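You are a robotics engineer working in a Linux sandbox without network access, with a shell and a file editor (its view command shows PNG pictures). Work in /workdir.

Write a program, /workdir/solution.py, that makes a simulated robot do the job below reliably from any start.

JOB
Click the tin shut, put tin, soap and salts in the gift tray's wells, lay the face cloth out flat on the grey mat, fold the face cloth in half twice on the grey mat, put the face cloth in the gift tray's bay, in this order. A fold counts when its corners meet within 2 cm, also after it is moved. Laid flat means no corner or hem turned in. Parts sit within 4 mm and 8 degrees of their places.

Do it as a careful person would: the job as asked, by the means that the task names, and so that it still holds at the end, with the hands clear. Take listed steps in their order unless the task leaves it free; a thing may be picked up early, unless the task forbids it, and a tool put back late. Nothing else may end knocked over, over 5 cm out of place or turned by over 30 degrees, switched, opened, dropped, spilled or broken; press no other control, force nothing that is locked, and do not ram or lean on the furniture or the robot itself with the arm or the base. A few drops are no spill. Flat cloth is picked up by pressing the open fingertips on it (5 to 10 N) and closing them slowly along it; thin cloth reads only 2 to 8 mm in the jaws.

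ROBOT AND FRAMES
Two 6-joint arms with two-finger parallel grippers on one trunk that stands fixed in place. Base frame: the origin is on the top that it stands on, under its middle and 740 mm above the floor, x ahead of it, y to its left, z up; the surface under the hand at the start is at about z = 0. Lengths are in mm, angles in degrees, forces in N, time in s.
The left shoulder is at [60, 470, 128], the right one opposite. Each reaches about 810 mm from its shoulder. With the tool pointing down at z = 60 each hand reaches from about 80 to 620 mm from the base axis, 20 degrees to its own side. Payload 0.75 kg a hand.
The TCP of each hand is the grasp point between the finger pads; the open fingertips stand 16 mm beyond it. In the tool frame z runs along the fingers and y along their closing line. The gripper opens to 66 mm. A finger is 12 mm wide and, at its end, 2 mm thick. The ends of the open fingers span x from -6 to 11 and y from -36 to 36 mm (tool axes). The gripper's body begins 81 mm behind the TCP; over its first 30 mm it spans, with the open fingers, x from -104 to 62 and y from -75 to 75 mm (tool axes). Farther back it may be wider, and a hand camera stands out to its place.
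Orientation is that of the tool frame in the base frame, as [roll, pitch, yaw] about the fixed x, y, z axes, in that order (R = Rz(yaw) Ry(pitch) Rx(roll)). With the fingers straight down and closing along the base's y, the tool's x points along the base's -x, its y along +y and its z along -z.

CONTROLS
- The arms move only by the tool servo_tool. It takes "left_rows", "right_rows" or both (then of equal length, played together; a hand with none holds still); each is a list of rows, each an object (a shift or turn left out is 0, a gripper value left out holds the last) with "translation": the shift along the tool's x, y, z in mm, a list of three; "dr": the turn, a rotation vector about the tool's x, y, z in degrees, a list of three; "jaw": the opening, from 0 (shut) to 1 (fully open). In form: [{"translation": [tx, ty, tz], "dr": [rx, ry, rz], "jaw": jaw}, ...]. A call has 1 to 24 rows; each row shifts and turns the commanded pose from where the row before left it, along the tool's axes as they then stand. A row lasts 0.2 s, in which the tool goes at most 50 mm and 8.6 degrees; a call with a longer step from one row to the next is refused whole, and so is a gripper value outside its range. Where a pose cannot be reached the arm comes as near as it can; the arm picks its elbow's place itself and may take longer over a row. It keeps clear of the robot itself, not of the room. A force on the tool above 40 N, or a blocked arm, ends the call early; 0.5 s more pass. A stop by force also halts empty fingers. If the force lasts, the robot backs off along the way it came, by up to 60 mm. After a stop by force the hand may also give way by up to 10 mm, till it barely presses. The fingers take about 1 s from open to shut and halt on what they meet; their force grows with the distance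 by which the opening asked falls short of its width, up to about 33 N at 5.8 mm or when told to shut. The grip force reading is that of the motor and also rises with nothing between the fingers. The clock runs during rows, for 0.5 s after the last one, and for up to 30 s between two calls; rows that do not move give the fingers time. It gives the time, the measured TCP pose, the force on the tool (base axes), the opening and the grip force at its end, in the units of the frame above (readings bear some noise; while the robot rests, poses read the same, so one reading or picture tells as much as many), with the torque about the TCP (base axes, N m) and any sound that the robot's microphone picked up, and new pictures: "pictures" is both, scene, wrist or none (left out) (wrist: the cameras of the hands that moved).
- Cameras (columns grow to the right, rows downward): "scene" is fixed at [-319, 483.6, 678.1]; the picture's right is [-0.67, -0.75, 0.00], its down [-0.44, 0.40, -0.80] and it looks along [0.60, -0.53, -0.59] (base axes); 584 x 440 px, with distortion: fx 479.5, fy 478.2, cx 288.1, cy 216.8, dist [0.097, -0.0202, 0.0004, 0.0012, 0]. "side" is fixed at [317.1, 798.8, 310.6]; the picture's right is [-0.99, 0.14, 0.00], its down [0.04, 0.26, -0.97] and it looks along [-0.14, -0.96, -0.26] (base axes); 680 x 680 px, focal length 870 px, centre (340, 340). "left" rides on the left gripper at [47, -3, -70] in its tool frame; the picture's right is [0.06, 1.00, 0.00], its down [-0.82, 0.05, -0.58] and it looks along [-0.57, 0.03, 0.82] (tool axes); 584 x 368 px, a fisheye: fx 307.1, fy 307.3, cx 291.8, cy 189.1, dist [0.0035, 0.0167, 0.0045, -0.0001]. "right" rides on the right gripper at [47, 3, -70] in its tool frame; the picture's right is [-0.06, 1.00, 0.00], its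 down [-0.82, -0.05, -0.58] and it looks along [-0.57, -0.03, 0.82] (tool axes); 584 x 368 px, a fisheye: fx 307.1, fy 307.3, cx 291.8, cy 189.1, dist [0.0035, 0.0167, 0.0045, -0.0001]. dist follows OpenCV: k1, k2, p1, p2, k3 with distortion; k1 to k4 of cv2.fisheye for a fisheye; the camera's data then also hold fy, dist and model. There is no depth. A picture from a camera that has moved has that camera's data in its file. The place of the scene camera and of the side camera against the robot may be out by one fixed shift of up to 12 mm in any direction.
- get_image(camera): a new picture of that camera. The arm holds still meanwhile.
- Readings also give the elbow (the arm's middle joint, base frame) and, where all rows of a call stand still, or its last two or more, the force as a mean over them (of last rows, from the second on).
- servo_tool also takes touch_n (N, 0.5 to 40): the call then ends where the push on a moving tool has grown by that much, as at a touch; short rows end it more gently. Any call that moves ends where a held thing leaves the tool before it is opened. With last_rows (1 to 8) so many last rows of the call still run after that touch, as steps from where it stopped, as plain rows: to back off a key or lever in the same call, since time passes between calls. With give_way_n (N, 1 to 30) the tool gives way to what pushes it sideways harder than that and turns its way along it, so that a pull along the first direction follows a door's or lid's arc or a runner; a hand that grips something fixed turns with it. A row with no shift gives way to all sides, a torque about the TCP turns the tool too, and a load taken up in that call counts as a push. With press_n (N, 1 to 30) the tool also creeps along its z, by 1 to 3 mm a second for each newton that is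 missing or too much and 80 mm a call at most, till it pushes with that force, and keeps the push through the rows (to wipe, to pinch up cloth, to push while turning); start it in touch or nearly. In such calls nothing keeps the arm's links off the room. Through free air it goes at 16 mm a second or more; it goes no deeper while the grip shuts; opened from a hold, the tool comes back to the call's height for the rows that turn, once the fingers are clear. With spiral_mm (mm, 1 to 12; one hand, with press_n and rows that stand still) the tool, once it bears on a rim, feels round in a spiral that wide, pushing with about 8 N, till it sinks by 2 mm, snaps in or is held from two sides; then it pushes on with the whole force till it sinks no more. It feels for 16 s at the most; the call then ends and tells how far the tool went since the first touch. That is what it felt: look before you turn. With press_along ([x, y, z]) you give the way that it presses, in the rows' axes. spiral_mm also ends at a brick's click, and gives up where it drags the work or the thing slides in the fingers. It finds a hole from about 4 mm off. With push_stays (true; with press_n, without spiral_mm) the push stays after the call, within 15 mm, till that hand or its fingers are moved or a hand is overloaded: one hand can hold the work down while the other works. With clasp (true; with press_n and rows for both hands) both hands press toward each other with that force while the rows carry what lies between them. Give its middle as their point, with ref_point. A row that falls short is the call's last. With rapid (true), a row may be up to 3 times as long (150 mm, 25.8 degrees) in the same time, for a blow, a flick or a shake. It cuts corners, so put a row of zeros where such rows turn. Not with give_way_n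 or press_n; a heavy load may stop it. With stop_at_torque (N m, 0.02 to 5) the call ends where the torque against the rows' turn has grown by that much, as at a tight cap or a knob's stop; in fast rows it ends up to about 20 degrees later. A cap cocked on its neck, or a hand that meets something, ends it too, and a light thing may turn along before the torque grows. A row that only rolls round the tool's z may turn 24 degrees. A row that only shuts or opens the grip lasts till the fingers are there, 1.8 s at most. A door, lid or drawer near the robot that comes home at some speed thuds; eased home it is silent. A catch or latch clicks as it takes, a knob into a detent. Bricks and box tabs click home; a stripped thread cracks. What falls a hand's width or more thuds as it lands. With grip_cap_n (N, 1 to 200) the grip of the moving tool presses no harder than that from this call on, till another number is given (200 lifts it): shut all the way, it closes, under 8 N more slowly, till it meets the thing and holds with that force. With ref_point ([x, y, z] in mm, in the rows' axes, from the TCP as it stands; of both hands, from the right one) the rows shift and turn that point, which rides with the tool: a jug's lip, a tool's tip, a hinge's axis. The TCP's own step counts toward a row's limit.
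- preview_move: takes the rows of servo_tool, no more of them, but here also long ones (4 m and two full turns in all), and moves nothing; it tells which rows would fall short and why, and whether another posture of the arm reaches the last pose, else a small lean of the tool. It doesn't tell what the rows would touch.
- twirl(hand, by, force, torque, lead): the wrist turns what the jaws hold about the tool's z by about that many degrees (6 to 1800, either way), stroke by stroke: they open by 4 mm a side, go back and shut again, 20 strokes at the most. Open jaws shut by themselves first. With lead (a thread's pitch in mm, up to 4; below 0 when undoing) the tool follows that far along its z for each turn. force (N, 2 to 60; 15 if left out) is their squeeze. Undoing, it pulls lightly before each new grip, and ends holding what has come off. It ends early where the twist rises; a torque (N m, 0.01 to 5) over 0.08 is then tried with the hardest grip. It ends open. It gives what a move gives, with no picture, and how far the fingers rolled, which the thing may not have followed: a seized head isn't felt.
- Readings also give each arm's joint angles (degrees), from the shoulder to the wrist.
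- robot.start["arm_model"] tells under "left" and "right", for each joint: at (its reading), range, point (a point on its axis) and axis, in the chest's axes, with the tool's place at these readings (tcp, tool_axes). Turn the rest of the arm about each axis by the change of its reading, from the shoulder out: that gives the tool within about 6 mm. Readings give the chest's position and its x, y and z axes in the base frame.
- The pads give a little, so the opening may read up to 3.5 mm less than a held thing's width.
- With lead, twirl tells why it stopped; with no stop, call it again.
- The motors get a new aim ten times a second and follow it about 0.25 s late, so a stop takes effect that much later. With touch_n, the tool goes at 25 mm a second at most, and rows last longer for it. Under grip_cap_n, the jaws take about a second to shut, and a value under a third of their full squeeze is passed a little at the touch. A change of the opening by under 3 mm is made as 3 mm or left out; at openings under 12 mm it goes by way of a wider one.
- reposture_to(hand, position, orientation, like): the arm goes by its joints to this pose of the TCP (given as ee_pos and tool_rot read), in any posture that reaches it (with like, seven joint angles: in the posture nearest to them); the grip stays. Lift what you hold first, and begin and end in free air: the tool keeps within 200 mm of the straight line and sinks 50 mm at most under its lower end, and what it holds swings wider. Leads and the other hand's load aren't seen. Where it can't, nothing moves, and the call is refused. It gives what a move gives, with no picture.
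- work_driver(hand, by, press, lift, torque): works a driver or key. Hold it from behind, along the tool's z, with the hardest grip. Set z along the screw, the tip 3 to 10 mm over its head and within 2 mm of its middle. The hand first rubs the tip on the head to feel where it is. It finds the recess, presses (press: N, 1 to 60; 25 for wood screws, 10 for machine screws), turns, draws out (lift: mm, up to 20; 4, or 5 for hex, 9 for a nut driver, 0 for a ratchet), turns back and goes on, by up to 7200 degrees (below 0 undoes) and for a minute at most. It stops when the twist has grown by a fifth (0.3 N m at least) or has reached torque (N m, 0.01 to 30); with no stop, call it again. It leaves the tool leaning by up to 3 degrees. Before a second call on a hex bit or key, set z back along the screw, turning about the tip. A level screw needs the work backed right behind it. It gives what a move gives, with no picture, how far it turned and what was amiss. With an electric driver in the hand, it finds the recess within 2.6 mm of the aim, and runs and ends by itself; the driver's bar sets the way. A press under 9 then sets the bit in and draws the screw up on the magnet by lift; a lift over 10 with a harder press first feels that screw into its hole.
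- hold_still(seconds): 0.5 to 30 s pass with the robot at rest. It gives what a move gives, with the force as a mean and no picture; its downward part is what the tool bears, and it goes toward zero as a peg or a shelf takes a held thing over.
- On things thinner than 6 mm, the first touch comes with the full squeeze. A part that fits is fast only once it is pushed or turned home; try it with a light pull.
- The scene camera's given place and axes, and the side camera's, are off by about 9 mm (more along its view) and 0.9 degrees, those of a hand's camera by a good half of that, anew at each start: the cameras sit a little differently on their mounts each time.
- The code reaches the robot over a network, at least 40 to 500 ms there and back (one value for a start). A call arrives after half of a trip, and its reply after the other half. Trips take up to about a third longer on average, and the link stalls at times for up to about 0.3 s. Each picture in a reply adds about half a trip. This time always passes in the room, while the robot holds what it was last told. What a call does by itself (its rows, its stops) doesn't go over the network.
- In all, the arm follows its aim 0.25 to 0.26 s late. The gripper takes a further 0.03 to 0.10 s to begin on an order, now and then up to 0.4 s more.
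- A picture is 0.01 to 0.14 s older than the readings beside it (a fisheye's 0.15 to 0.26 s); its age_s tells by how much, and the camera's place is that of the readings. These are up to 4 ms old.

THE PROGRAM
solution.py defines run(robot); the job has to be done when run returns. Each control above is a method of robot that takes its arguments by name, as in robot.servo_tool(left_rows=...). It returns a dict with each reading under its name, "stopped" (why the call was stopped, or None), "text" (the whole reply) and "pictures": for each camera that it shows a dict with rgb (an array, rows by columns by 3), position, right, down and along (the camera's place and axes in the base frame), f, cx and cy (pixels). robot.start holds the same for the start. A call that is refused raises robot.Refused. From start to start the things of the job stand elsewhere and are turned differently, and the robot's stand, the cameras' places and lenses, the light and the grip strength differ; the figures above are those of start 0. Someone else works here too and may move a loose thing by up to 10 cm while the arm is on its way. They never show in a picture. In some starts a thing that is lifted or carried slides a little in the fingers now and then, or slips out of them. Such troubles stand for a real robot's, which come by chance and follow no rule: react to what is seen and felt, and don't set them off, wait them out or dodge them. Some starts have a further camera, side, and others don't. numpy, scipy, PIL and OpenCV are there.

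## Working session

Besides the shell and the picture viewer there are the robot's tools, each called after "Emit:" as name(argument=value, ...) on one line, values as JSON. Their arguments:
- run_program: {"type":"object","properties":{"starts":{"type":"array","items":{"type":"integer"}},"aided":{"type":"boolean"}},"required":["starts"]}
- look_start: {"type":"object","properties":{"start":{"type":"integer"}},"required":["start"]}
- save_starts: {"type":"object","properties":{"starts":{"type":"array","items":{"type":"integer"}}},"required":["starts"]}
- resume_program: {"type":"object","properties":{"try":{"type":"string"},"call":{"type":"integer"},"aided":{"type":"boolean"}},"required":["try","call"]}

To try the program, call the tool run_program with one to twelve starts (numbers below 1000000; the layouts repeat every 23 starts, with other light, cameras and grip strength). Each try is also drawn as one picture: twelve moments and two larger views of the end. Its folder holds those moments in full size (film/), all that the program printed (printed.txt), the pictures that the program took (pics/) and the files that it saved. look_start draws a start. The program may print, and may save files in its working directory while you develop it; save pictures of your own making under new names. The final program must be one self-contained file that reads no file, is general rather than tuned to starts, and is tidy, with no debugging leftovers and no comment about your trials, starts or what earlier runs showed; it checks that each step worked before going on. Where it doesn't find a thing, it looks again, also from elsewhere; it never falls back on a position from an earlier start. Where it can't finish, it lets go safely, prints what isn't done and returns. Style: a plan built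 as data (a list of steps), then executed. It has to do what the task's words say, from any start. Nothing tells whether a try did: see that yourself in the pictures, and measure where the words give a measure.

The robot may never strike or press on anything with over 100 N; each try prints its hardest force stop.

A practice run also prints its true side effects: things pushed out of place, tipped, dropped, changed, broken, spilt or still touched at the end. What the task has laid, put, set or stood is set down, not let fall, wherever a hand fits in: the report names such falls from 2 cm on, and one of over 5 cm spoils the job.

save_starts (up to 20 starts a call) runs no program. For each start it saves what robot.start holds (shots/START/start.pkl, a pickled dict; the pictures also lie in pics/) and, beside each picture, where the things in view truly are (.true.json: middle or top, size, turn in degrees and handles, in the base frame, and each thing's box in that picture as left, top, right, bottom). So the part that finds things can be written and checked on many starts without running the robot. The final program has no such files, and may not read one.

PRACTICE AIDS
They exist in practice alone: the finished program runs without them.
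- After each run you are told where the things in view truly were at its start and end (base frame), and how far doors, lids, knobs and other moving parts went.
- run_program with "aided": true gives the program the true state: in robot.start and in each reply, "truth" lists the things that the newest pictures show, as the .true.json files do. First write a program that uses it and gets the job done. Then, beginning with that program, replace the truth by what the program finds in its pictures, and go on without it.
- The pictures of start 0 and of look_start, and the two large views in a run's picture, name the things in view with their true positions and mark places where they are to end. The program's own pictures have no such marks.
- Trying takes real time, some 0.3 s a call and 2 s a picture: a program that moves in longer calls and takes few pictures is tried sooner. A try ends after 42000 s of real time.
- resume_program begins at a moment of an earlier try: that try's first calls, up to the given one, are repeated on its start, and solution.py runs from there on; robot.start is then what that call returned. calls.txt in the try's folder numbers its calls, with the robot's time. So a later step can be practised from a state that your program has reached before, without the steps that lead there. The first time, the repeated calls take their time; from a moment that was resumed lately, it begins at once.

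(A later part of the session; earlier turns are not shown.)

```bash
cd /workdir; ls; ls runs | tail -14; cat dev/e29.py; wc -l src/*.py
```

```text
dev
pics
runs
shots
sim
solution.py
src
start0
tmp
066_start200
066_start202
067_start207
067_start208
067_start209
067_start210
067_start211
067_start212
067_start213
067_start214
067_start216
067_start217
067_start218
067_start219

def trayc(F):
    t=truth(F.world.rig.reply,'gift tray') or truth(F.world.rig.robot.get_image(camera='scene'),'gift tray')
    return np.round(t['centre'][:2] if 'centre' in t else t['middle'][:2]).astype(int)
def axes(F):
    sq=Sheet(F.view.outline); C=trueC(F); K=np.roll(sq.corners,2-int(norm(sq.corners-C[:,:2].mean(0)).argmin()),0)
    return K,unit(K[2]-K[3]+K[1]-K[0]),unit(K[1]-K[2]+K[0]-K[3])
def look(F): F.find(carry(F.world.tray,raised(BAY_CENTRE,0))[:2],BAY_FLOOR+3*LAYER,0.65,F.left)
def back(F,mode,length=35):
    K,al,ac=axes(F); d=unit(K[0]-K[2]); arm,rig,H=F.left,F.world.rig,F.hands; a=K[0]-d*36; b=a+d*length
    before=trueC(F)[:,:2].mean(0); print('   pre',tell(F,al)); t0=trayc(F)
    if mode=='press': H.slide({arm:(a,b)},force=2,height=BAY_FLOOR+33)
    else:
        p=H.reach(arm,stance(a,0,arm.outward(a))); F.world.travel(arm,shifted(p,up=75),jaw=0,rest=0)
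        rig.lower(arm,p,(50,mode+6,mode)); z=arm.pose()[2]; f=arm.force[2]
        rig.go(arm,shifted(p,d*length,mode),speed=40); print('   at',z,f,arm.pose()[2],arm.force); H.rise([arm])
    print('!  back',mode,tell(F,al),'mv%.0f'%((trueC(F)[:,:2].mean(0)-before)@d),trayc(F)-t0)
def again(F,mode):
    look(F); K,al,ac=axes(F); arm,W,H=F.left,F.world,F.hands; d=unit(K[0]-K[2]); grip=None
    point=K[2]-al*31+ac*19
    for tilt,flip in product(sorted(range(-28,29,4),key=abs),(0,180)):
        p=swung(stance(point,BAY_FLOOR,arm.facing(point,bearing(-al)+flip),-al*tilt),ac*13)
        if grip is None and H.fits(arm,p) and H.fits(arm,shifted(p,up=60)): grip=p
    if grip is None: raise Trouble('no grip')
    room=-outside_box(carry(inverse(W.tray),raised(point-ac*33,0)),BAY_CENTRE,BAY_SIZE)
    if room<6: raise Trouble('no room %.0f'%room)
    print('   pre',tell(F,al)); W.travel(arm,shifted(grip,up=60),jaw=FULL_GAP,rest=0); H.pinch({arm:grip},14,6,FULL_GAP)
    print('   took',arm.gap,tell(F,al))
    end=shifted(grip,carry(W.tray,raised(BAY_CENTRE,0))[:2]-K.mean(0)+ac*15-d*17,13)
    off={'base':0,'push':-25,'drag':30}[mode]
    up=[H.reach(arm,shifted(grip,d*r,z)) for r,z in F.LIFTING]
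    down=[H.reach(arm,shifted(end,d*(r+off),z)) for r,z in F.LAYING]
    if off: down+=[H.reach(arm,shifted(end,d*off,-4)),H.reach(arm,shifted(end,up=-4))]
    H.carry({arm:up+down},90); print('   laid',arm.gap,tell(F,al))
    W.rig.stay([arm],5,jaw=FULL_GAP); H.rise([arm]); print('!  again',mode,tell(F,al)); look(F)
_plan=plan
def plan(W):
    steps=_plan(W); F=steps[6].action.__self__; n=variant(); print('! V',n)
    for k,name in ((6,'lay_flat'),(7,'fold_once'),(8,'fold_twice'),(9,'pack')):
        def wrapped(k=k,f=getattr(F,name)): snap(F,str(k)); f()
        setattr(F,name,wrapped); steps[k]=steps[k]._replace(action=wrapped)
    way=F.way_into_bay; F.way_into_bay=lambda g,d,m:way(g,d,m+d*17)
    M=('press',29,33)
    def extra():
        snap(F,'10'); back(F,M[n%3])
        for k in (1,2):
            again(F,('push','drag')[(n//3+k)%2]); back(F,M[(n+k)%3])
    return steps[:10]+[Step('extra',extra)]
ECHO=0
   291 src/a_base.py
    86 src/b_rig.py
   229 src/c_edges.py
   250 src/d_world.py
   174 src/e_cloth_view.py
   148 src/f_parts_view.py
   377 src/g_packer.py
   276 src/h_hands.py
   297 src/i_folder.py
    59 src/z_plan.py
  2187 total
```

```bash
cd /workdir; T=free python3 dev/t48.py 67; for d in runs/067_*; do echo == $d; grep -E "^! +(back|again)|pre <|free" $d/trace.txt | cut -c1-230; done
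```

```text
start variant         | fold1 R(s,x) L(s,x) | max c0-c1 | c2-c3 | mov-lie  z0 || bay max ...
207                 | 11  11   6 -10 || 16: -13   5 |  7   8 | -1   8 z22 || 15: -13   7 |  9   3 |  1   7 z39
208                 | 14  11   9 -15 || 16: -10   5 | 10  13 | -2  -1 z26 || 25:  -3  12 | 19  17 |  9   2 z25 could not extra: no grip
209                 |  7   6   6  -6 || 23: -20  12 |  5   4 | -6  10 z28 || 19: -17   8 | 14  -8 | -2   0 z33
210                 |  4   1  -1  -6 || 18: -18  -1 | -1   4 |  0   2 z22 || 24: -14  -5 |  7 -14 |  8 -10 z28
211                 |  9  -1   4 -17 || 17: -15  -8 |  3  16 |  3  -4 z21 || 24: -13  -7 |  7  -3 |  7 -19 z35 could not extra: no room 1
212                 |  9   9   7  -5 || 19: -18   5 |  5   3 | -6   1 z24 || 16: -16   1 |  7   1 | -0  -9 z38
213                 | 12   7  10  -8 || 15: -12   2 | 10   5 |  2   6 z24 || 24:  -8  11 | 13   3 | 10  13 z39
214                 | 12   9   7 -16 || 16: -12   2 |  8  14 | -4   0 z26 || 16: -10   5 | 10  12 | -2  -2 z46
216                 | 11   5   5 -16 || 18:  -8   1 |  6  14 | -6  -6 z24 || 19:  -3   6 | 10  17 |  0  -2 z41
217                 | 10   7   6  -7 || 14: -10   4 |  7   4 | -6  -2 z24 || 14: -11   3 | 13   7 |  1  -3 z42
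218                 |                could not put the salts in their well: the salts did not go into the well
219                 | 12  10   8 -14 || 19: -12  -4 |  9  13 |  2   6 z25 || 20: -10   0 | 13   0 |  8  -2 z37 could not extra: no room 6
== runs/067_start207
!  free <4:15 al[-6  7  4 -5] ac[ 7  0 -2 -5] z[39 30 23  9] top44>
   pre <4:15 al[-5  7  4 -5] ac[ 8 -1 -2 -5] z[39 30 23  9] top44>
!  back 33 <4:15 al[-5  7  4 -5] ac[ 8 -1 -2 -5] z[39 30 23  9] top44> mv0 [0 0]
   pre <4:15 al[-5  7  4 -5] ac[ 8 -1 -2 -5] z[39 30 23  9] top44>
!  again drag <4:13 al[-5  7  4 -6] ac[ 3  0 -2  0] z[43 36 29  9] top43>
   pre <4:13 al[-5  7  4 -6] ac[ 3 -1 -2  0] z[43 36 29  9] top43>
!  back press <4:13 al[-5  7  4 -6] ac[ 3 -1 -2  0] z[43 36 29  9] top43> mv0 [0 0]
   pre <4:13 al[-5  7  4 -6] ac[ 3 -1 -2  0] z[43 36 29  9] top43>
!  again push <4:22 al[-1  7  2 -9] ac[  6   5   0 -11] z[33 29 22  9] top40>
   pre <4:22 al[  0   7   2 -10] ac[  6   4   0 -10] z[33 29 22  9] top40>
!  back 29 <4:22 al[  0   7   2 -10] ac[  6   4   0 -10] z[33 29 22  9] top40> mv0 [0 0]
== runs/067_start208
!  free <4:25 al[  3   6   5 -14] ac[  7  -5   7 -10] z[25 14 10  9] top42>
   pre <4:25 al[  4   5   6 -15] ac[ 7 -6  6 -7] z[25 14 10  9] top42>
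!  back press <4:25 al[  4   5   6 -15] ac[ 7 -6  6 -7] z[25 14 10  9] top42> mv0 [0 0]
== runs/067_start209
!  free <4:19 al[-9  8  8 -6] ac[ 4 -4 -4  4] z[33 18 12  9] top44>
   pre <4:19 al[-8  7  7 -5] ac[ 6 -6 -6  5] z[33 18 12  9] top44>
!  back 33 <4:19 al[-8  7  7 -5] ac[ 6 -6 -6  5] z[33 18 12  9] top44> mv0 [0 0]
   pre <4:19 al[-8  7  7 -5] ac[ 6 -6 -6  6] z[33 18 12  9] top44>
!  again push <4:20 al[ -2   9   3 -11] ac[10 -3 -7  0] z[40 32 24 19] top48>
   pre <4:20 al[  2   7   0 -10] ac[ 9 -7 -8  5] z[40 32 24 19] top48>
!  back press <4:20 al[  2   7   0 -10] ac[ 9 -7 -8  5] z[40 32 24 19] top48> mv0 [0 0]
   pre <4:20 al[  2   7   0 -10] ac[10 -6 -7  4] z[40 32 24 19] top48>
!  again drag <4:22 al[  0  11   0 -11] ac[ 1 -2  1 -1] z[31 19 12  9] top42>
   pre <4:22 al[  1  10   1 -11] ac[ 1 -4  1  1] z[31 19 12  9] top42>
!  back 29 <4:22 al[  0  10   2 -12] ac[ 2 -3  0  1] z[30 19 12  9] top45> mv1 [0 0]
== runs/067_start210
!  free <4:24 al[-3 11  0 -7] ac[-8 -3 -2 12] z[28 14  9 11] top45>
   pre <4:24 al[-4 11  0 -7] ac[-8 -3 -2 13] z[28 14  9 11] top45>
!  back press <4:24 al[-4 11  0 -7] ac[-8 -3 -2 13] z[28 14  9 11] top44> mv0 [0 0]
   pre <4:24 al[-4 11  0 -7] ac[-8 -3 -2 13] z[28 14  9 11] top44>
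!  again drag <0.29 [ 27  10 154 147]>
   pre <0.29 [ 27  10 154 147]>
!  back 29 <0.29 [ 26   9 151 142]> mv4 [0 0]
   pre <0.29 [ 26   9 151 142]>
!  again push <0.29 [ 20  15 189 183]>
   pre <0.29 [ 20  15 189 183]>
!  back 33 <0.29 [ 22  13 190 182]> mv-1 [0 0]
== runs/067_start211
!  free <4:24 al[-3 10  0 -7] ac[-13  -6   8  11] z[35 18 18 14] top43>
   pre <4:24 al[-3 11  0 -8] ac[-13  -5   8  10] z[37 19 19 15] top43>
!  back 29 <4:24 al[-3 11  0 -8] ac[-14  -5   9  10] z[37 19 19 15] top42> mv0 [0 0]
== runs/067_start212
!  free <4:16 al[-8  8  4 -3] ac[-4 -5  5  4] z[38 28 20 15] top42>
   pre <4:16 al[-9  6  5 -2] ac[-3 -7  4  5] z[38 28 20 15] top42>
!  back 33 <4:16 al[-9  6  5 -2] ac[-3 -7  4  5] z[38 28 20 15] top42> mv0 [0 0]
   pre <4:16 al[-9  6  5 -2] ac[-3 -7  4  5] z[38 28 20 15] top42>
!  again drag <0.29 [ 24  16 138 130]>
   pre <0.29 [ 24  16 138 130]>
!  back press <0.29 [ 24  16 138 130]> mv0 [0 0]
   pre <0.29 [ 24  16 138 130]>
!  again push <0.30 [ 18  15 163 156]>
   pre <0.30 [ 18  15 163 156]>
!  back 29 <0.30 [ 18  15 163 157]> mv8 [-7 -3]
== runs/067_start213
!  free <4:24 al[  1   9   1 -12] ac[12  1 -5 -8] z[39 28 17  9] top41>
   pre <4:24 al[  2  10   1 -13] ac[12  0 -5 -7] z[39 28 17  9] top41>
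!  back 29 <4:25 al[  3   9   1 -13] ac[12  0 -5 -7] z[39 28 16  9] top40> mv-0 [0 0]
   pre <4:25 al[  3   9   1 -13] ac[12  0 -5 -7] z[39 28 16  9] top40>
!  again push <4:37 al[ 0  7  3 -9] ac[ 17   5  -2 -19] z[32 28 19 15] top49>
   pre <4:37 al[  1   7   3 -11] ac[ 17   4  -2 -18] z[32 28 19 15] top49>
!  back 33 <4:37 al[  1   8   3 -11] ac[ 17   5  -2 -19] z[32 28 18 15] top47> mv-0 [0 0]
   pre <4:37 al[  1   8   3 -11] ac[ 17   5  -2 -19] z[32 28 18 15] top47>
!  again drag <4:30 al[  0   6   4 -10] ac[ 15   1  -1 -14] z[32 25 16 12] top43>
   pre <4:30 al[  2   7   3 -12] ac[ 14   0  -2 -13] z[32 25 16 12] top43>
!  back press <4:30 al[  1   6   3 -11] ac[ 14   1  -2 -13] z[34 24 17 12] top42> mv1 [0 0]
== runs/067_start214
!  free <4:16 al[-6  4  6 -4] ac[ 1 -4  7 -5] z[46 35 26  9] top49>
   pre <4:16 al[-6  4  7 -5] ac[ 1 -4  7 -5] z[46 35 26  9] top49>
!  back 33 <4:16 al[-6  4  7 -5] ac[ 1 -4  7 -5] z[46 35 26  9] top49> mv0 [0 0]
   pre <4:16 al[-6  4  6 -5] ac[ 1 -4  7 -5] z[46 35 26  9] top49>
!  again push <4:22 al[-2  5  3 -6] ac[  3  -2   9 -11] z[32 21 17 13] top56>
   pre <4:22 al[-1  5  5 -9] ac[ 3 -3  8 -9] z[32 21 17 13] top56>
!  back press <4:22 al[-2  5  6 -8] ac[ 3 -3  8 -9] z[31 21 16 13] top57> mv0 [0 0]
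   pre <4:22 al[-2  5  6 -8] ac[ 3 -3  8 -9] z[31 21 16 13] top57>
!  again drag <4:14 al[-3  5  5 -7] ac[-3 -6  8  1] z[31 16 14  9] top47>
   pre <4:14 al[-3  5  5 -7] ac[-3 -6  8  1] z[31 16 14  9] top47>
!  back 29 <4:14 al[-3  5  5 -7] ac[-3 -6  8  1] z[31 16 14  9] top46> mv0 [0 0]
== runs/067_start216
!  free <4:19 al[-1  2  5 -5] ac[ 2 -4  9 -8] z[41 24 22  9] top55>
   pre <4:19 al[-1  2  6 -6] ac[ 3 -4  8 -7] z[41 24 22  9] top55>
!  back press <4:19 al[-1  2  6 -6] ac[ 3 -4  8 -7] z[41 24 22  9] top55> mv0 [0 0]
   pre <4:19 al[-1  2  6 -6] ac[ 3 -4  8 -7] z[41 24 22  9] top55>
!  again drag <4:18 al[ 1  2  6 -8] ac[ 4 -5  6 -5] z[42 28 23  9] top54>
   pre <4:18 al[ 1  2  6 -9] ac[ 4 -5  6 -4] z[42 28 23  9] top54>
!  back 29 <4:18 al[ 1  2  6 -9] ac[ 4 -5  6 -4] z[41 27 23  9] top54> mv0 [0 0]
   pre <4:18 al[ 1  2  6 -9] ac[ 4 -5  6 -5] z[41 27 23  9] top54>
!  again push <4:21 al[ 4  1  2 -7] ac[  5  -3   8 -11] z[32 14 12 17] top44>
   pre <4:21 al[  6   0   5 -10] ac[ 4 -3  7 -8] z[32 14 12 17] top44>
!  back 33 <4:21 al[  6   0   5 -10] ac[ 4 -3  7 -8] z[32 14 12 17] top44> mv0 [0 0]
== runs/067_start217
!  free <4:14 al[-5  6  6 -7] ac[ 0 -3  5 -2] z[42 28 22 14] top45>
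   pre <4:14 al[-5  6  6 -7] ac[ 0 -4  4 -1] z[42 28 22 14] top45>
!  back 29 <4:14 al[-5  6  6 -7] ac[ 0 -4  4 -1] z[42 28 22 14] top43> mv0 [0 0]
   pre <4:14 al[-5  6  6 -7] ac[ 0 -4  4 -1] z[42 28 22 14] top43>
!  again drag <4:19 al[-3  5  6 -8] ac[-4 -8  6  6] z[39 26 19 12] top49>
   pre <4:19 al[-3  6  5 -8] ac[-4 -7  6  5] z[39 26 19 12] top49>
!  back 33 <4:19 al[-3  6  5 -8] ac[-4 -7  6  5] z[39 26 19 13] top48> mv0 [0 0]
   pre <4:19 al[-3  6  5 -8] ac[-4 -7  6  5] z[39 26 19 13] top48>
!  again push <4:23 al[  4   5   4 -13] ac[  0 -10   4   5] z[25 14  9  9] top44>
   pre <4:23 al[  4   3   5 -12] ac[  0 -11   3   7] z[25 14  9  9] top44>
!  back press <4:23 al[  4   3   5 -12] ac[  0 -11   3   7] z[25 14  9  9] top44> mv0 [0 0]
== runs/067_start218
! again the soap
! again the soap
! again the salts
! again the salts
! again the salts
! again the salts
! again the salts
! again the salts
== runs/067_start219
!  free <4:20 al[ -1   9   2 -11] ac[-1 -1  1  1] z[37 25 19 18] top43>
   pre <4:20 al[ -1   9   2 -11] ac[-1  0  1  1] z[37 25 19 18] top43>
!  back 29 <4:20 al[ -1   9   2 -11] ac[-1  0  1  1] z[36 25 18 17] top42> mv0 [0 0]
   pre <4:20 al[ -1   9   2 -11] ac[-1  0  1  1] z[36 25 18 17] top42>
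!  again push <4:23 al[  4   7   0 -11] ac[ 4  6 -2 -8] z[27 16 13 16] top43>
   pre <4:23 al[  5   9   0 -13] ac[ 3  4 -2 -5] z[27 16 13 16] top43>
!  back 33 <4:23 al[  5   9   0 -13] ac[ 3  4 -2 -5] z[27 16 13 16] top43> mv0 [0 0]
```

```bash
cd /workdir; cat src/i_folder.py
```

```text
# ---------------------------------------------------------------- laying out, folding and packing the cloth

class Folder:
    """The steps with the face cloth."""

    SKEW, OVER_RIGHT, OVER_LEFT, ASIDE, FOLDED_X = 8.7, 6.5, -4.5, -2.0, 150.0
    LIFTING = ((3, 40), (22, 97), (62, 159), (80, 212))
    LAYING = ((133, 204), (133, 146), (119, 115), (80, 75), (40, 35), (14, 9), (0, 0))

    def __init__(self, world, packer):
        self.world, self.packer, self.hands = world, packer, Hands(world)
        self.left, self.right = world.arms
        self.tray_home = self.goal = self.view = None
        self.folds = 0

    # ------------------------------------------------------------ room on the mat

    def tray_edge(self):
        """How far to the right the tray reaches."""
        return carry(self.world.tray, raised(box_corners((0, 0), TRAY_SIZE), 0))[:, 1].min()

    def make_room(self):
        """Choose the cloth's place on the mat, and slide the tray off it if need be."""
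        mat, slack = self.world.mat[:2, 3], (np.array(MAT_SIZE) - CLOTH_SIDE) / 2 - 14
        beside = self.tray_edge() - CLOTH_SIDE / 2 - 18
        self.goal = np.clip([215, beside if -186 < beside < -150 else -150], mat - slack, mat + slack)
        lack = self.goal[1] - beside
        if lack > 3:
            self.tray_home = self.world.tray[:2, 3] if self.tray_home is None else self.tray_home
            self.packer.slide_tray(self.world.tray[:2, 3] + [0, lack + 25])

    def put_tray_back(self):
        if self.tray_home is not None:
            self.packer.slide_tray(self.tray_home)

    # ------------------------------------------------------------ seeing

    def find(self, point=None, height=CLOTH_HEIGHT, scale=1.0, first=None):
        """Look at the cloth where it is expected, else all over the table."""
        spots = [(self.right, self.goal + offset) for offset in ([80, -280], [0, 0], [220, -100], [120, -450])]
        spots += [(self.left, self.world.tray[:2, 3]), (self.left, np.array([400.0, 150.0]))]
        for arm, spot in ([] if point is None else [(first or self.right, point)]) + spots:
            self.view = self.hands.view(arm, spot, height, scale)
            if self.view is not None:
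                return self.view
            scale = 1.0
        raise Trouble("the face cloth could not be found")

    def lies_flat(self):
        sheet = Sheet(self.view.outline)
        print("!  sheet %.2f" % (self.view.area / CLOTH_SIDE ** 2), sheet.sides.round(), "%.1f" % sheet.misfit, self.view.whole, tell(self))  # DEBUG
        return self.view.whole and sheet.misfit < 13 and np.abs(sheet.sides - CLOTH_SIDE).max() < 12

    def lies_as_strip(self):
        strip = Sheet(self.view.outline)
        print("!  strip", strip.sides.round(), "%.1f" % strip.misfit)  # DEBUG
        return strip.misfit < 24 and 115 < strip.size[0] < 165 and 260 < strip.size[1] < 310

    def lies_as_square(self):
        square = Sheet(self.view.outline)
        print("!  square", square.sides.round(), "%.1f" % square.misfit)  # DEBUG
        return square.misfit < 28 and 110 < square.size.min() and square.size.max() < 170

    def lies_in_bay(self):
        outline = carry(inverse(self.world.tray), raised(self.view.outline, 0))
        return np.percentile(outside_box(outline, BAY_CENTRE, BAY_SIZE), 95) < 6

    def next_action(self):
        """Look at the cloth afresh and tell which action its state calls for."""
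        self.find(None if self.view is None else self.view.middle, LAYER * 2 ** self.folds - 3)
        if self.folds == 2 and self.lies_in_bay():
            return self.put_tray_back
        if outside_box(carry(inverse(self.world.tray), raised(self.view.middle, 0)), (0, 0), TRAY_SIZE) < 0:
            raise Trouble("the face cloth lies across the gift tray")
        if self.folds == 2 and self.lies_as_square():
            return self.pack
        if self.folds and self.lies_as_strip():
            return self.fold_twice
        return self.lay_flat

    def clean_corners(self):
        corners = [corner for corner in self.view.corners() if corner.flaw < 6]
        print("   corners", [(c.point.round(), round(c.inward), round(float(c.flaw), 1)) for c in corners])  # DEBUG
        return corners

    def left_reaches(self, corner):
        return self.hands.leaned(self.left, stance(corner.inside(24), 0, -90), most=30) is not None

    def overhang(self, sheet):
        return outside_box(carry(inverse(self.world.mat), raised(sheet.corners, 0)), (0, 0), MAT_SIZE).max()

    # ------------------------------------------------------------ laying out

    def draw_out(self):
        """Draw the heap by its best corner to the far left of the mat."""
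        end = np.array([425.0, min(max(self.goal[1] + 115, -25), self.tray_edge() - 30)])
        corners = self.clean_corners()
        if corners:
            start = min(corners, key=lambda corner: corner.flaw + norm(corner.point - end) / 40).inside(22)
        else:
            start = self.view.front(unit(end - self.view.middle), 18)
        self.hands.slide({self.right: (start, end)})
        self.find(end + unit(start - end) * 150)

    def swing_round(self):
        """Draw the corner that is to lie near and left toward its place, which frees the corner next to it."""
        end = np.array([190.0, self.goal[1] + 115])
        start = min(self.clean_corners(), key=lambda corner: norm(corner.point - end)).inside(22)
        print("!  swing", start.round(), end.round())  # DEBUG
        self.hands.slide({self.right: (start, end)})
        self.find(self.goal + [60, -20])

    def near_hem(self):
        """Two neighbouring corners, left and right, by which both hands can draw the cloth to its place."""
        pairs = [(a, b) for a, b in product(self.clean_corners(), repeat=2)
                 if 200 < norm(a.point - b.point) < 295 and 62 < bearing(a.point - b.point) < 150
                 and (self.view.middle - a.point) @ across(b.point - a.point) > 0 and self.left_reaches(a)]
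        return min(pairs, default=None,
                   key=lambda pair: pair[0].flaw + pair[1].flaw + abs(bearing(pair[0].point - pair[1].point) - 90) / 3)

    def spread(self, hem):
        """Draw the hem taut and square to the mat, then toward the robot."""
        starts = [corner.inside(24) for corner in hem]
        ends = np.array([102.0, self.goal[1]]) + [[0, 133], [0, -128]]
        x = max(min(start[0] for start in starts) - 10, ends[0][0])
        self.hands.slide({arm: (start, np.array([x, end[1]]), end)
                          for arm, start, end in zip((self.left, self.right), starts, ends)})
        self.find(self.goal)

    def free_run(self, start, way, most):
        """How far a fingertip can draw the cloth that way before it nears the tray, the robot or the wall."""
        for length in range(0, int(most), 5):
            point = start + way * (length + 5)
            if (point[0] > 530 and way[0] > 0 or point[0] < (110 if point[1] > -130 else 40) and way[0] < 0
                    or point[1] > self.tray_edge() - 28 and way[1] > 0 or point[1] < -580 and way[1] < 0
                    or not 175 < norm(point - self.right.base) < 660):
                return length
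        return most

    def draw(self, way, length):
        start = self.view.front(way, 18)
        shift = way * self.free_run(start, way, length)
        print("!  draw", start.round(), shift.round())  # DEBUG
        self.hands.slide({self.right: (start, start + shift)})
        self.find(self.view.middle + shift)

    def move_by(self, shift):
        """Draw the flat cloth by a shift, or by as much of it as there is room for."""
        def gain(way):
            wanted = max(shift @ way, 0)
            return wanted ** 2 - (wanted - min(self.free_run(self.view.front(way, 18), way, wanted), wanted)) ** 2

        way = max((heading(bearing(shift) + more) for more in sorted(range(-60, 61, 15), key=abs)), key=gain)
        self.draw(way, shift @ way + 8)

    def unroll(self):
        """Draw the cloth away from what is turned under, which rolls out behind it."""
        square = self.view.full_square()
        rim = np.vstack([line_edge(a, b, 10)[:, :2] for a, b in zip(square, np.roll(square, -1, 0))] + [square])
        lack = np.maximum(outside_polygon(rim, self.view.outline), 0.1)
        way = -unit(lack ** 2 @ (rim - square.mean(0)))
        length = 2 * lack.max() + 90
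        short = length - self.free_run(self.view.front(way, 18), way, length)
        if short > 30:
            self.draw(-way, short)
        self.draw(way, length)

    def lay_flat(self):
        self.folds = 0
        self.find()
        for attempt in range(3):
            if self.view.area < (0.45 if attempt else 0.8) * CLOTH_SIDE ** 2:
                self.draw_out()
        self.smooth()

    def smooth(self):
        spread = False
        for attempt in range(8):
            if self.lies_flat():
                sheet = Sheet(self.view.outline)
                shift, askew = self.goal - sheet.middle, abs(bearing(sheet.ahead))
                print("!  place", shift.round(), round(askew), round(self.overhang(sheet)))  # DEBUG
                if askew < 11 and np.all(np.abs(shift) < [32, 22]) and self.overhang(sheet) < 3 * attempt + 2:
                    return
                if askew < 7:
                    self.move_by(shift)
                elif shift[0] < -45 and self.left_reaches(sheet.corner(2)):
                    self.spread((sheet.corner(2), sheet.corner(3)))
                else:
                    self.move_by(shift + [90, 0])
            elif self.near_hem() and not spread:
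                self.spread(self.near_hem())
                spread = True
            elif attempt == 0 and self.clean_corners():
                self.swing_round()
            else:
                self.unroll()
        raise Trouble("the face cloth would not lie flat")

    # ------------------------------------------------------------ folding

    def fold_once(self):
        """Turn the far hem over toward the robot, askew by what the second fold will take back."""
        sheet = Sheet(self.view.outline)
        far_right, far_left, near_left, near_right = sheet.corners
        side = unit(near_left - near_right)
        way, twist = across(side), math.degrees((self.OVER_LEFT - self.OVER_RIGHT) / CLOTH_SIDE)
        hems = [Hem(self.left, (far_left, far_right), (near_left, near_right), 25, 1,
                    side * self.SKEW + way * self.OVER_LEFT, twist),
                Hem(self.right, (far_right, far_left), (near_right, near_left), 25, 1,
                    side * self.SKEW + way * self.OVER_RIGHT, twist)]
        self.hands.turn_over(hems, self.FOLDED_X - min(near_left[0], near_right[0]) - Hem.DRAG)
        self.folds = 1
        self.find(hems[0].lying - side * 140 - way * 70, 2 * LAYER - 3, 0.8)
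        if not self.lies_as_strip():
            raise Trouble("the first fold's corners do not meet")

    def fold_twice(self):
        """Turn the strip's right end over onto its left end."""
        strip = Sheet(self.view.outline)
        far_right, far_left, near_left, near_right = strip.corners
        hem = Hem(self.right, (near_right, far_right), (near_left, far_left), 50, 2,
                  strip.ahead * self.ASIDE, length=strip.size[1])
        self.hands.turn_over([hem], min(near_left[1] + 70 - self.tray_edge(), near_right[1] + 335, 50))
        self.folds = 2
        self.hands.wipe(hem)
        self.find(hem.lying + (hem.along - hem.way) * 70, 3 * LAYER, 0.65)
        if not self.lies_as_square():
            raise Trouble("the second fold's corners do not meet")

    # ------------------------------------------------------------ packing

    def corner_grip(self, square):
        """A pose that pinches an open edge beside the four corners, and the way from there into the cloth."""
        corner, arm = square.corners[2], self.left
        legs = unit(square.corners[[1, 3]] - corner)
        for side, tilt, flip in product((1, 0), sorted(range(-28, 29, 4), key=abs), (0, 180)):
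            along, inward = legs[side], legs[1 - side]
            point = corner + along * 31 + inward * 19
            pose = swung(stance(point, 0, arm.facing(point, bearing(along) + flip), along * tilt), inward * 13)
            if all(self.hands.fits(arm, shifted(pose, up=up)) for up in (0, 60)):
                return pose, inward
        raise Trouble("the folded face cloth is out of reach")

    def way_into_bay(self, grip, diagonal, middle):
        """A path that lays the hanging cloth along a diagonal of the bay; `middle` is from the grip."""
        tray, choices = self.world.tray, []
        for quarter in range(4):
            spin = bearing(tray[:, 0]) + 45 + 90 * quarter - bearing(diagonal)
            turned = turn([0, 0, spin])[:2, :2]
            point = carry(tray, raised(BAY_CENTRE, 0))[:2] - turned @ middle
            end = stance(point, BAY_FLOOR + 13, self.left.facing(point, grip[3] + spin), turned @ grip[4:])
            wished = [shifted(end, turned @ diagonal * run, rise) for run, rise in self.LAYING]
            path = [self.hands.leaned(self.left, pose, most=21) for pose in wished]
            if all(pose is not None for pose in path):
                choices.append((abs(end[3] - grip[3]) + 8 * norm(np.subtract(path, wished)[:, 4:]).max(), path))
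        if not choices:
            raise Trouble("the bay is out of reach")
        return min(choices, key=lambda choice: choice[0])[1]

    def pack(self):
        """Take the folded cloth by its four corners, so that they stay together, and lay it in the bay."""
        hands, arm, square = self.hands, self.left, Sheet(self.view.outline)
        self.packer.find_tray()
        corner, diagonal = square.corners[2], unit(square.middle - square.corners[2])
        grip, inward = self.corner_grip(square)
        path = self.way_into_bay(grip, diagonal, square.middle - grip[:2] - inward * 15)
        self.world.park(self.right)
        self.world.travel(arm, shifted(grip, up=60), jaw=FULL_GAP, rest=2, pictures="wrist")
        seen = hands.close_view(arm, 2.5 * LAYER).corner_near(corner, unit(square.corners[[1, 3]] - corner) * 70)
        print("!  stack", grip.round(), None if seen is None else (seen - corner).round(1), uv(self, across(square.ahead), seen))  # DEBUG
        if seen is None:
            raise Trouble("the folded face cloth is not where it was")
        grip = shifted(grip, seen - corner)
        hands.pinch({arm: grip}, 14, 6, FULL_GAP)
        print("!  took", arm.gap, (arm.pose() - grip)[:3].round(), tell(self))  # DEBUG
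        hands.carry({arm: [hands.reach(arm, shifted(grip, diagonal * run, rise)) for run, rise in self.LIFTING]}, 90)
        print("!  hang", arm.gap, tell(self), path[0].round(), path[-1].round())  # DEBUG
        self.world.travel(arm, path[0], height=212, speed=120)
        hands.carry({arm: path[1:]}, 90)
        print("!  laid", arm.gap, tell(self))  # DEBUG
        hands.rig.stay([arm], 5, jaw=FULL_GAP)
        hands.rise([arm])
        T = turn([0, 0, path[-1][3] - grip[3]])[:2, :2]  # DEBUG
        print("!  free", tell(self, T @ across(square.ahead)))  # DEBUG
        self.find(carry(self.world.tray, raised(BAY_CENTRE, 0))[:2], BAY_FLOOR + 3 * LAYER, 0.65, arm)
        print("!  bay", tell(self, T @ across(square.ahead)), (carry(inverse(self.world.tray), raised(self.view.middle, 0))[:2] - BAY_CENTRE).round())  # DEBUG
        if not self.lies_in_bay():
            raise Trouble("the face cloth does not lie in the bay")

    def inspect(self):
        if not self.lies_as_square():
            self.find(self.view.middle, BAY_FLOOR + 3 * LAYER, 0.8, self.left)
            if not self.lies_as_square():
                raise Trouble("the face cloth's corners have come apart")
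```

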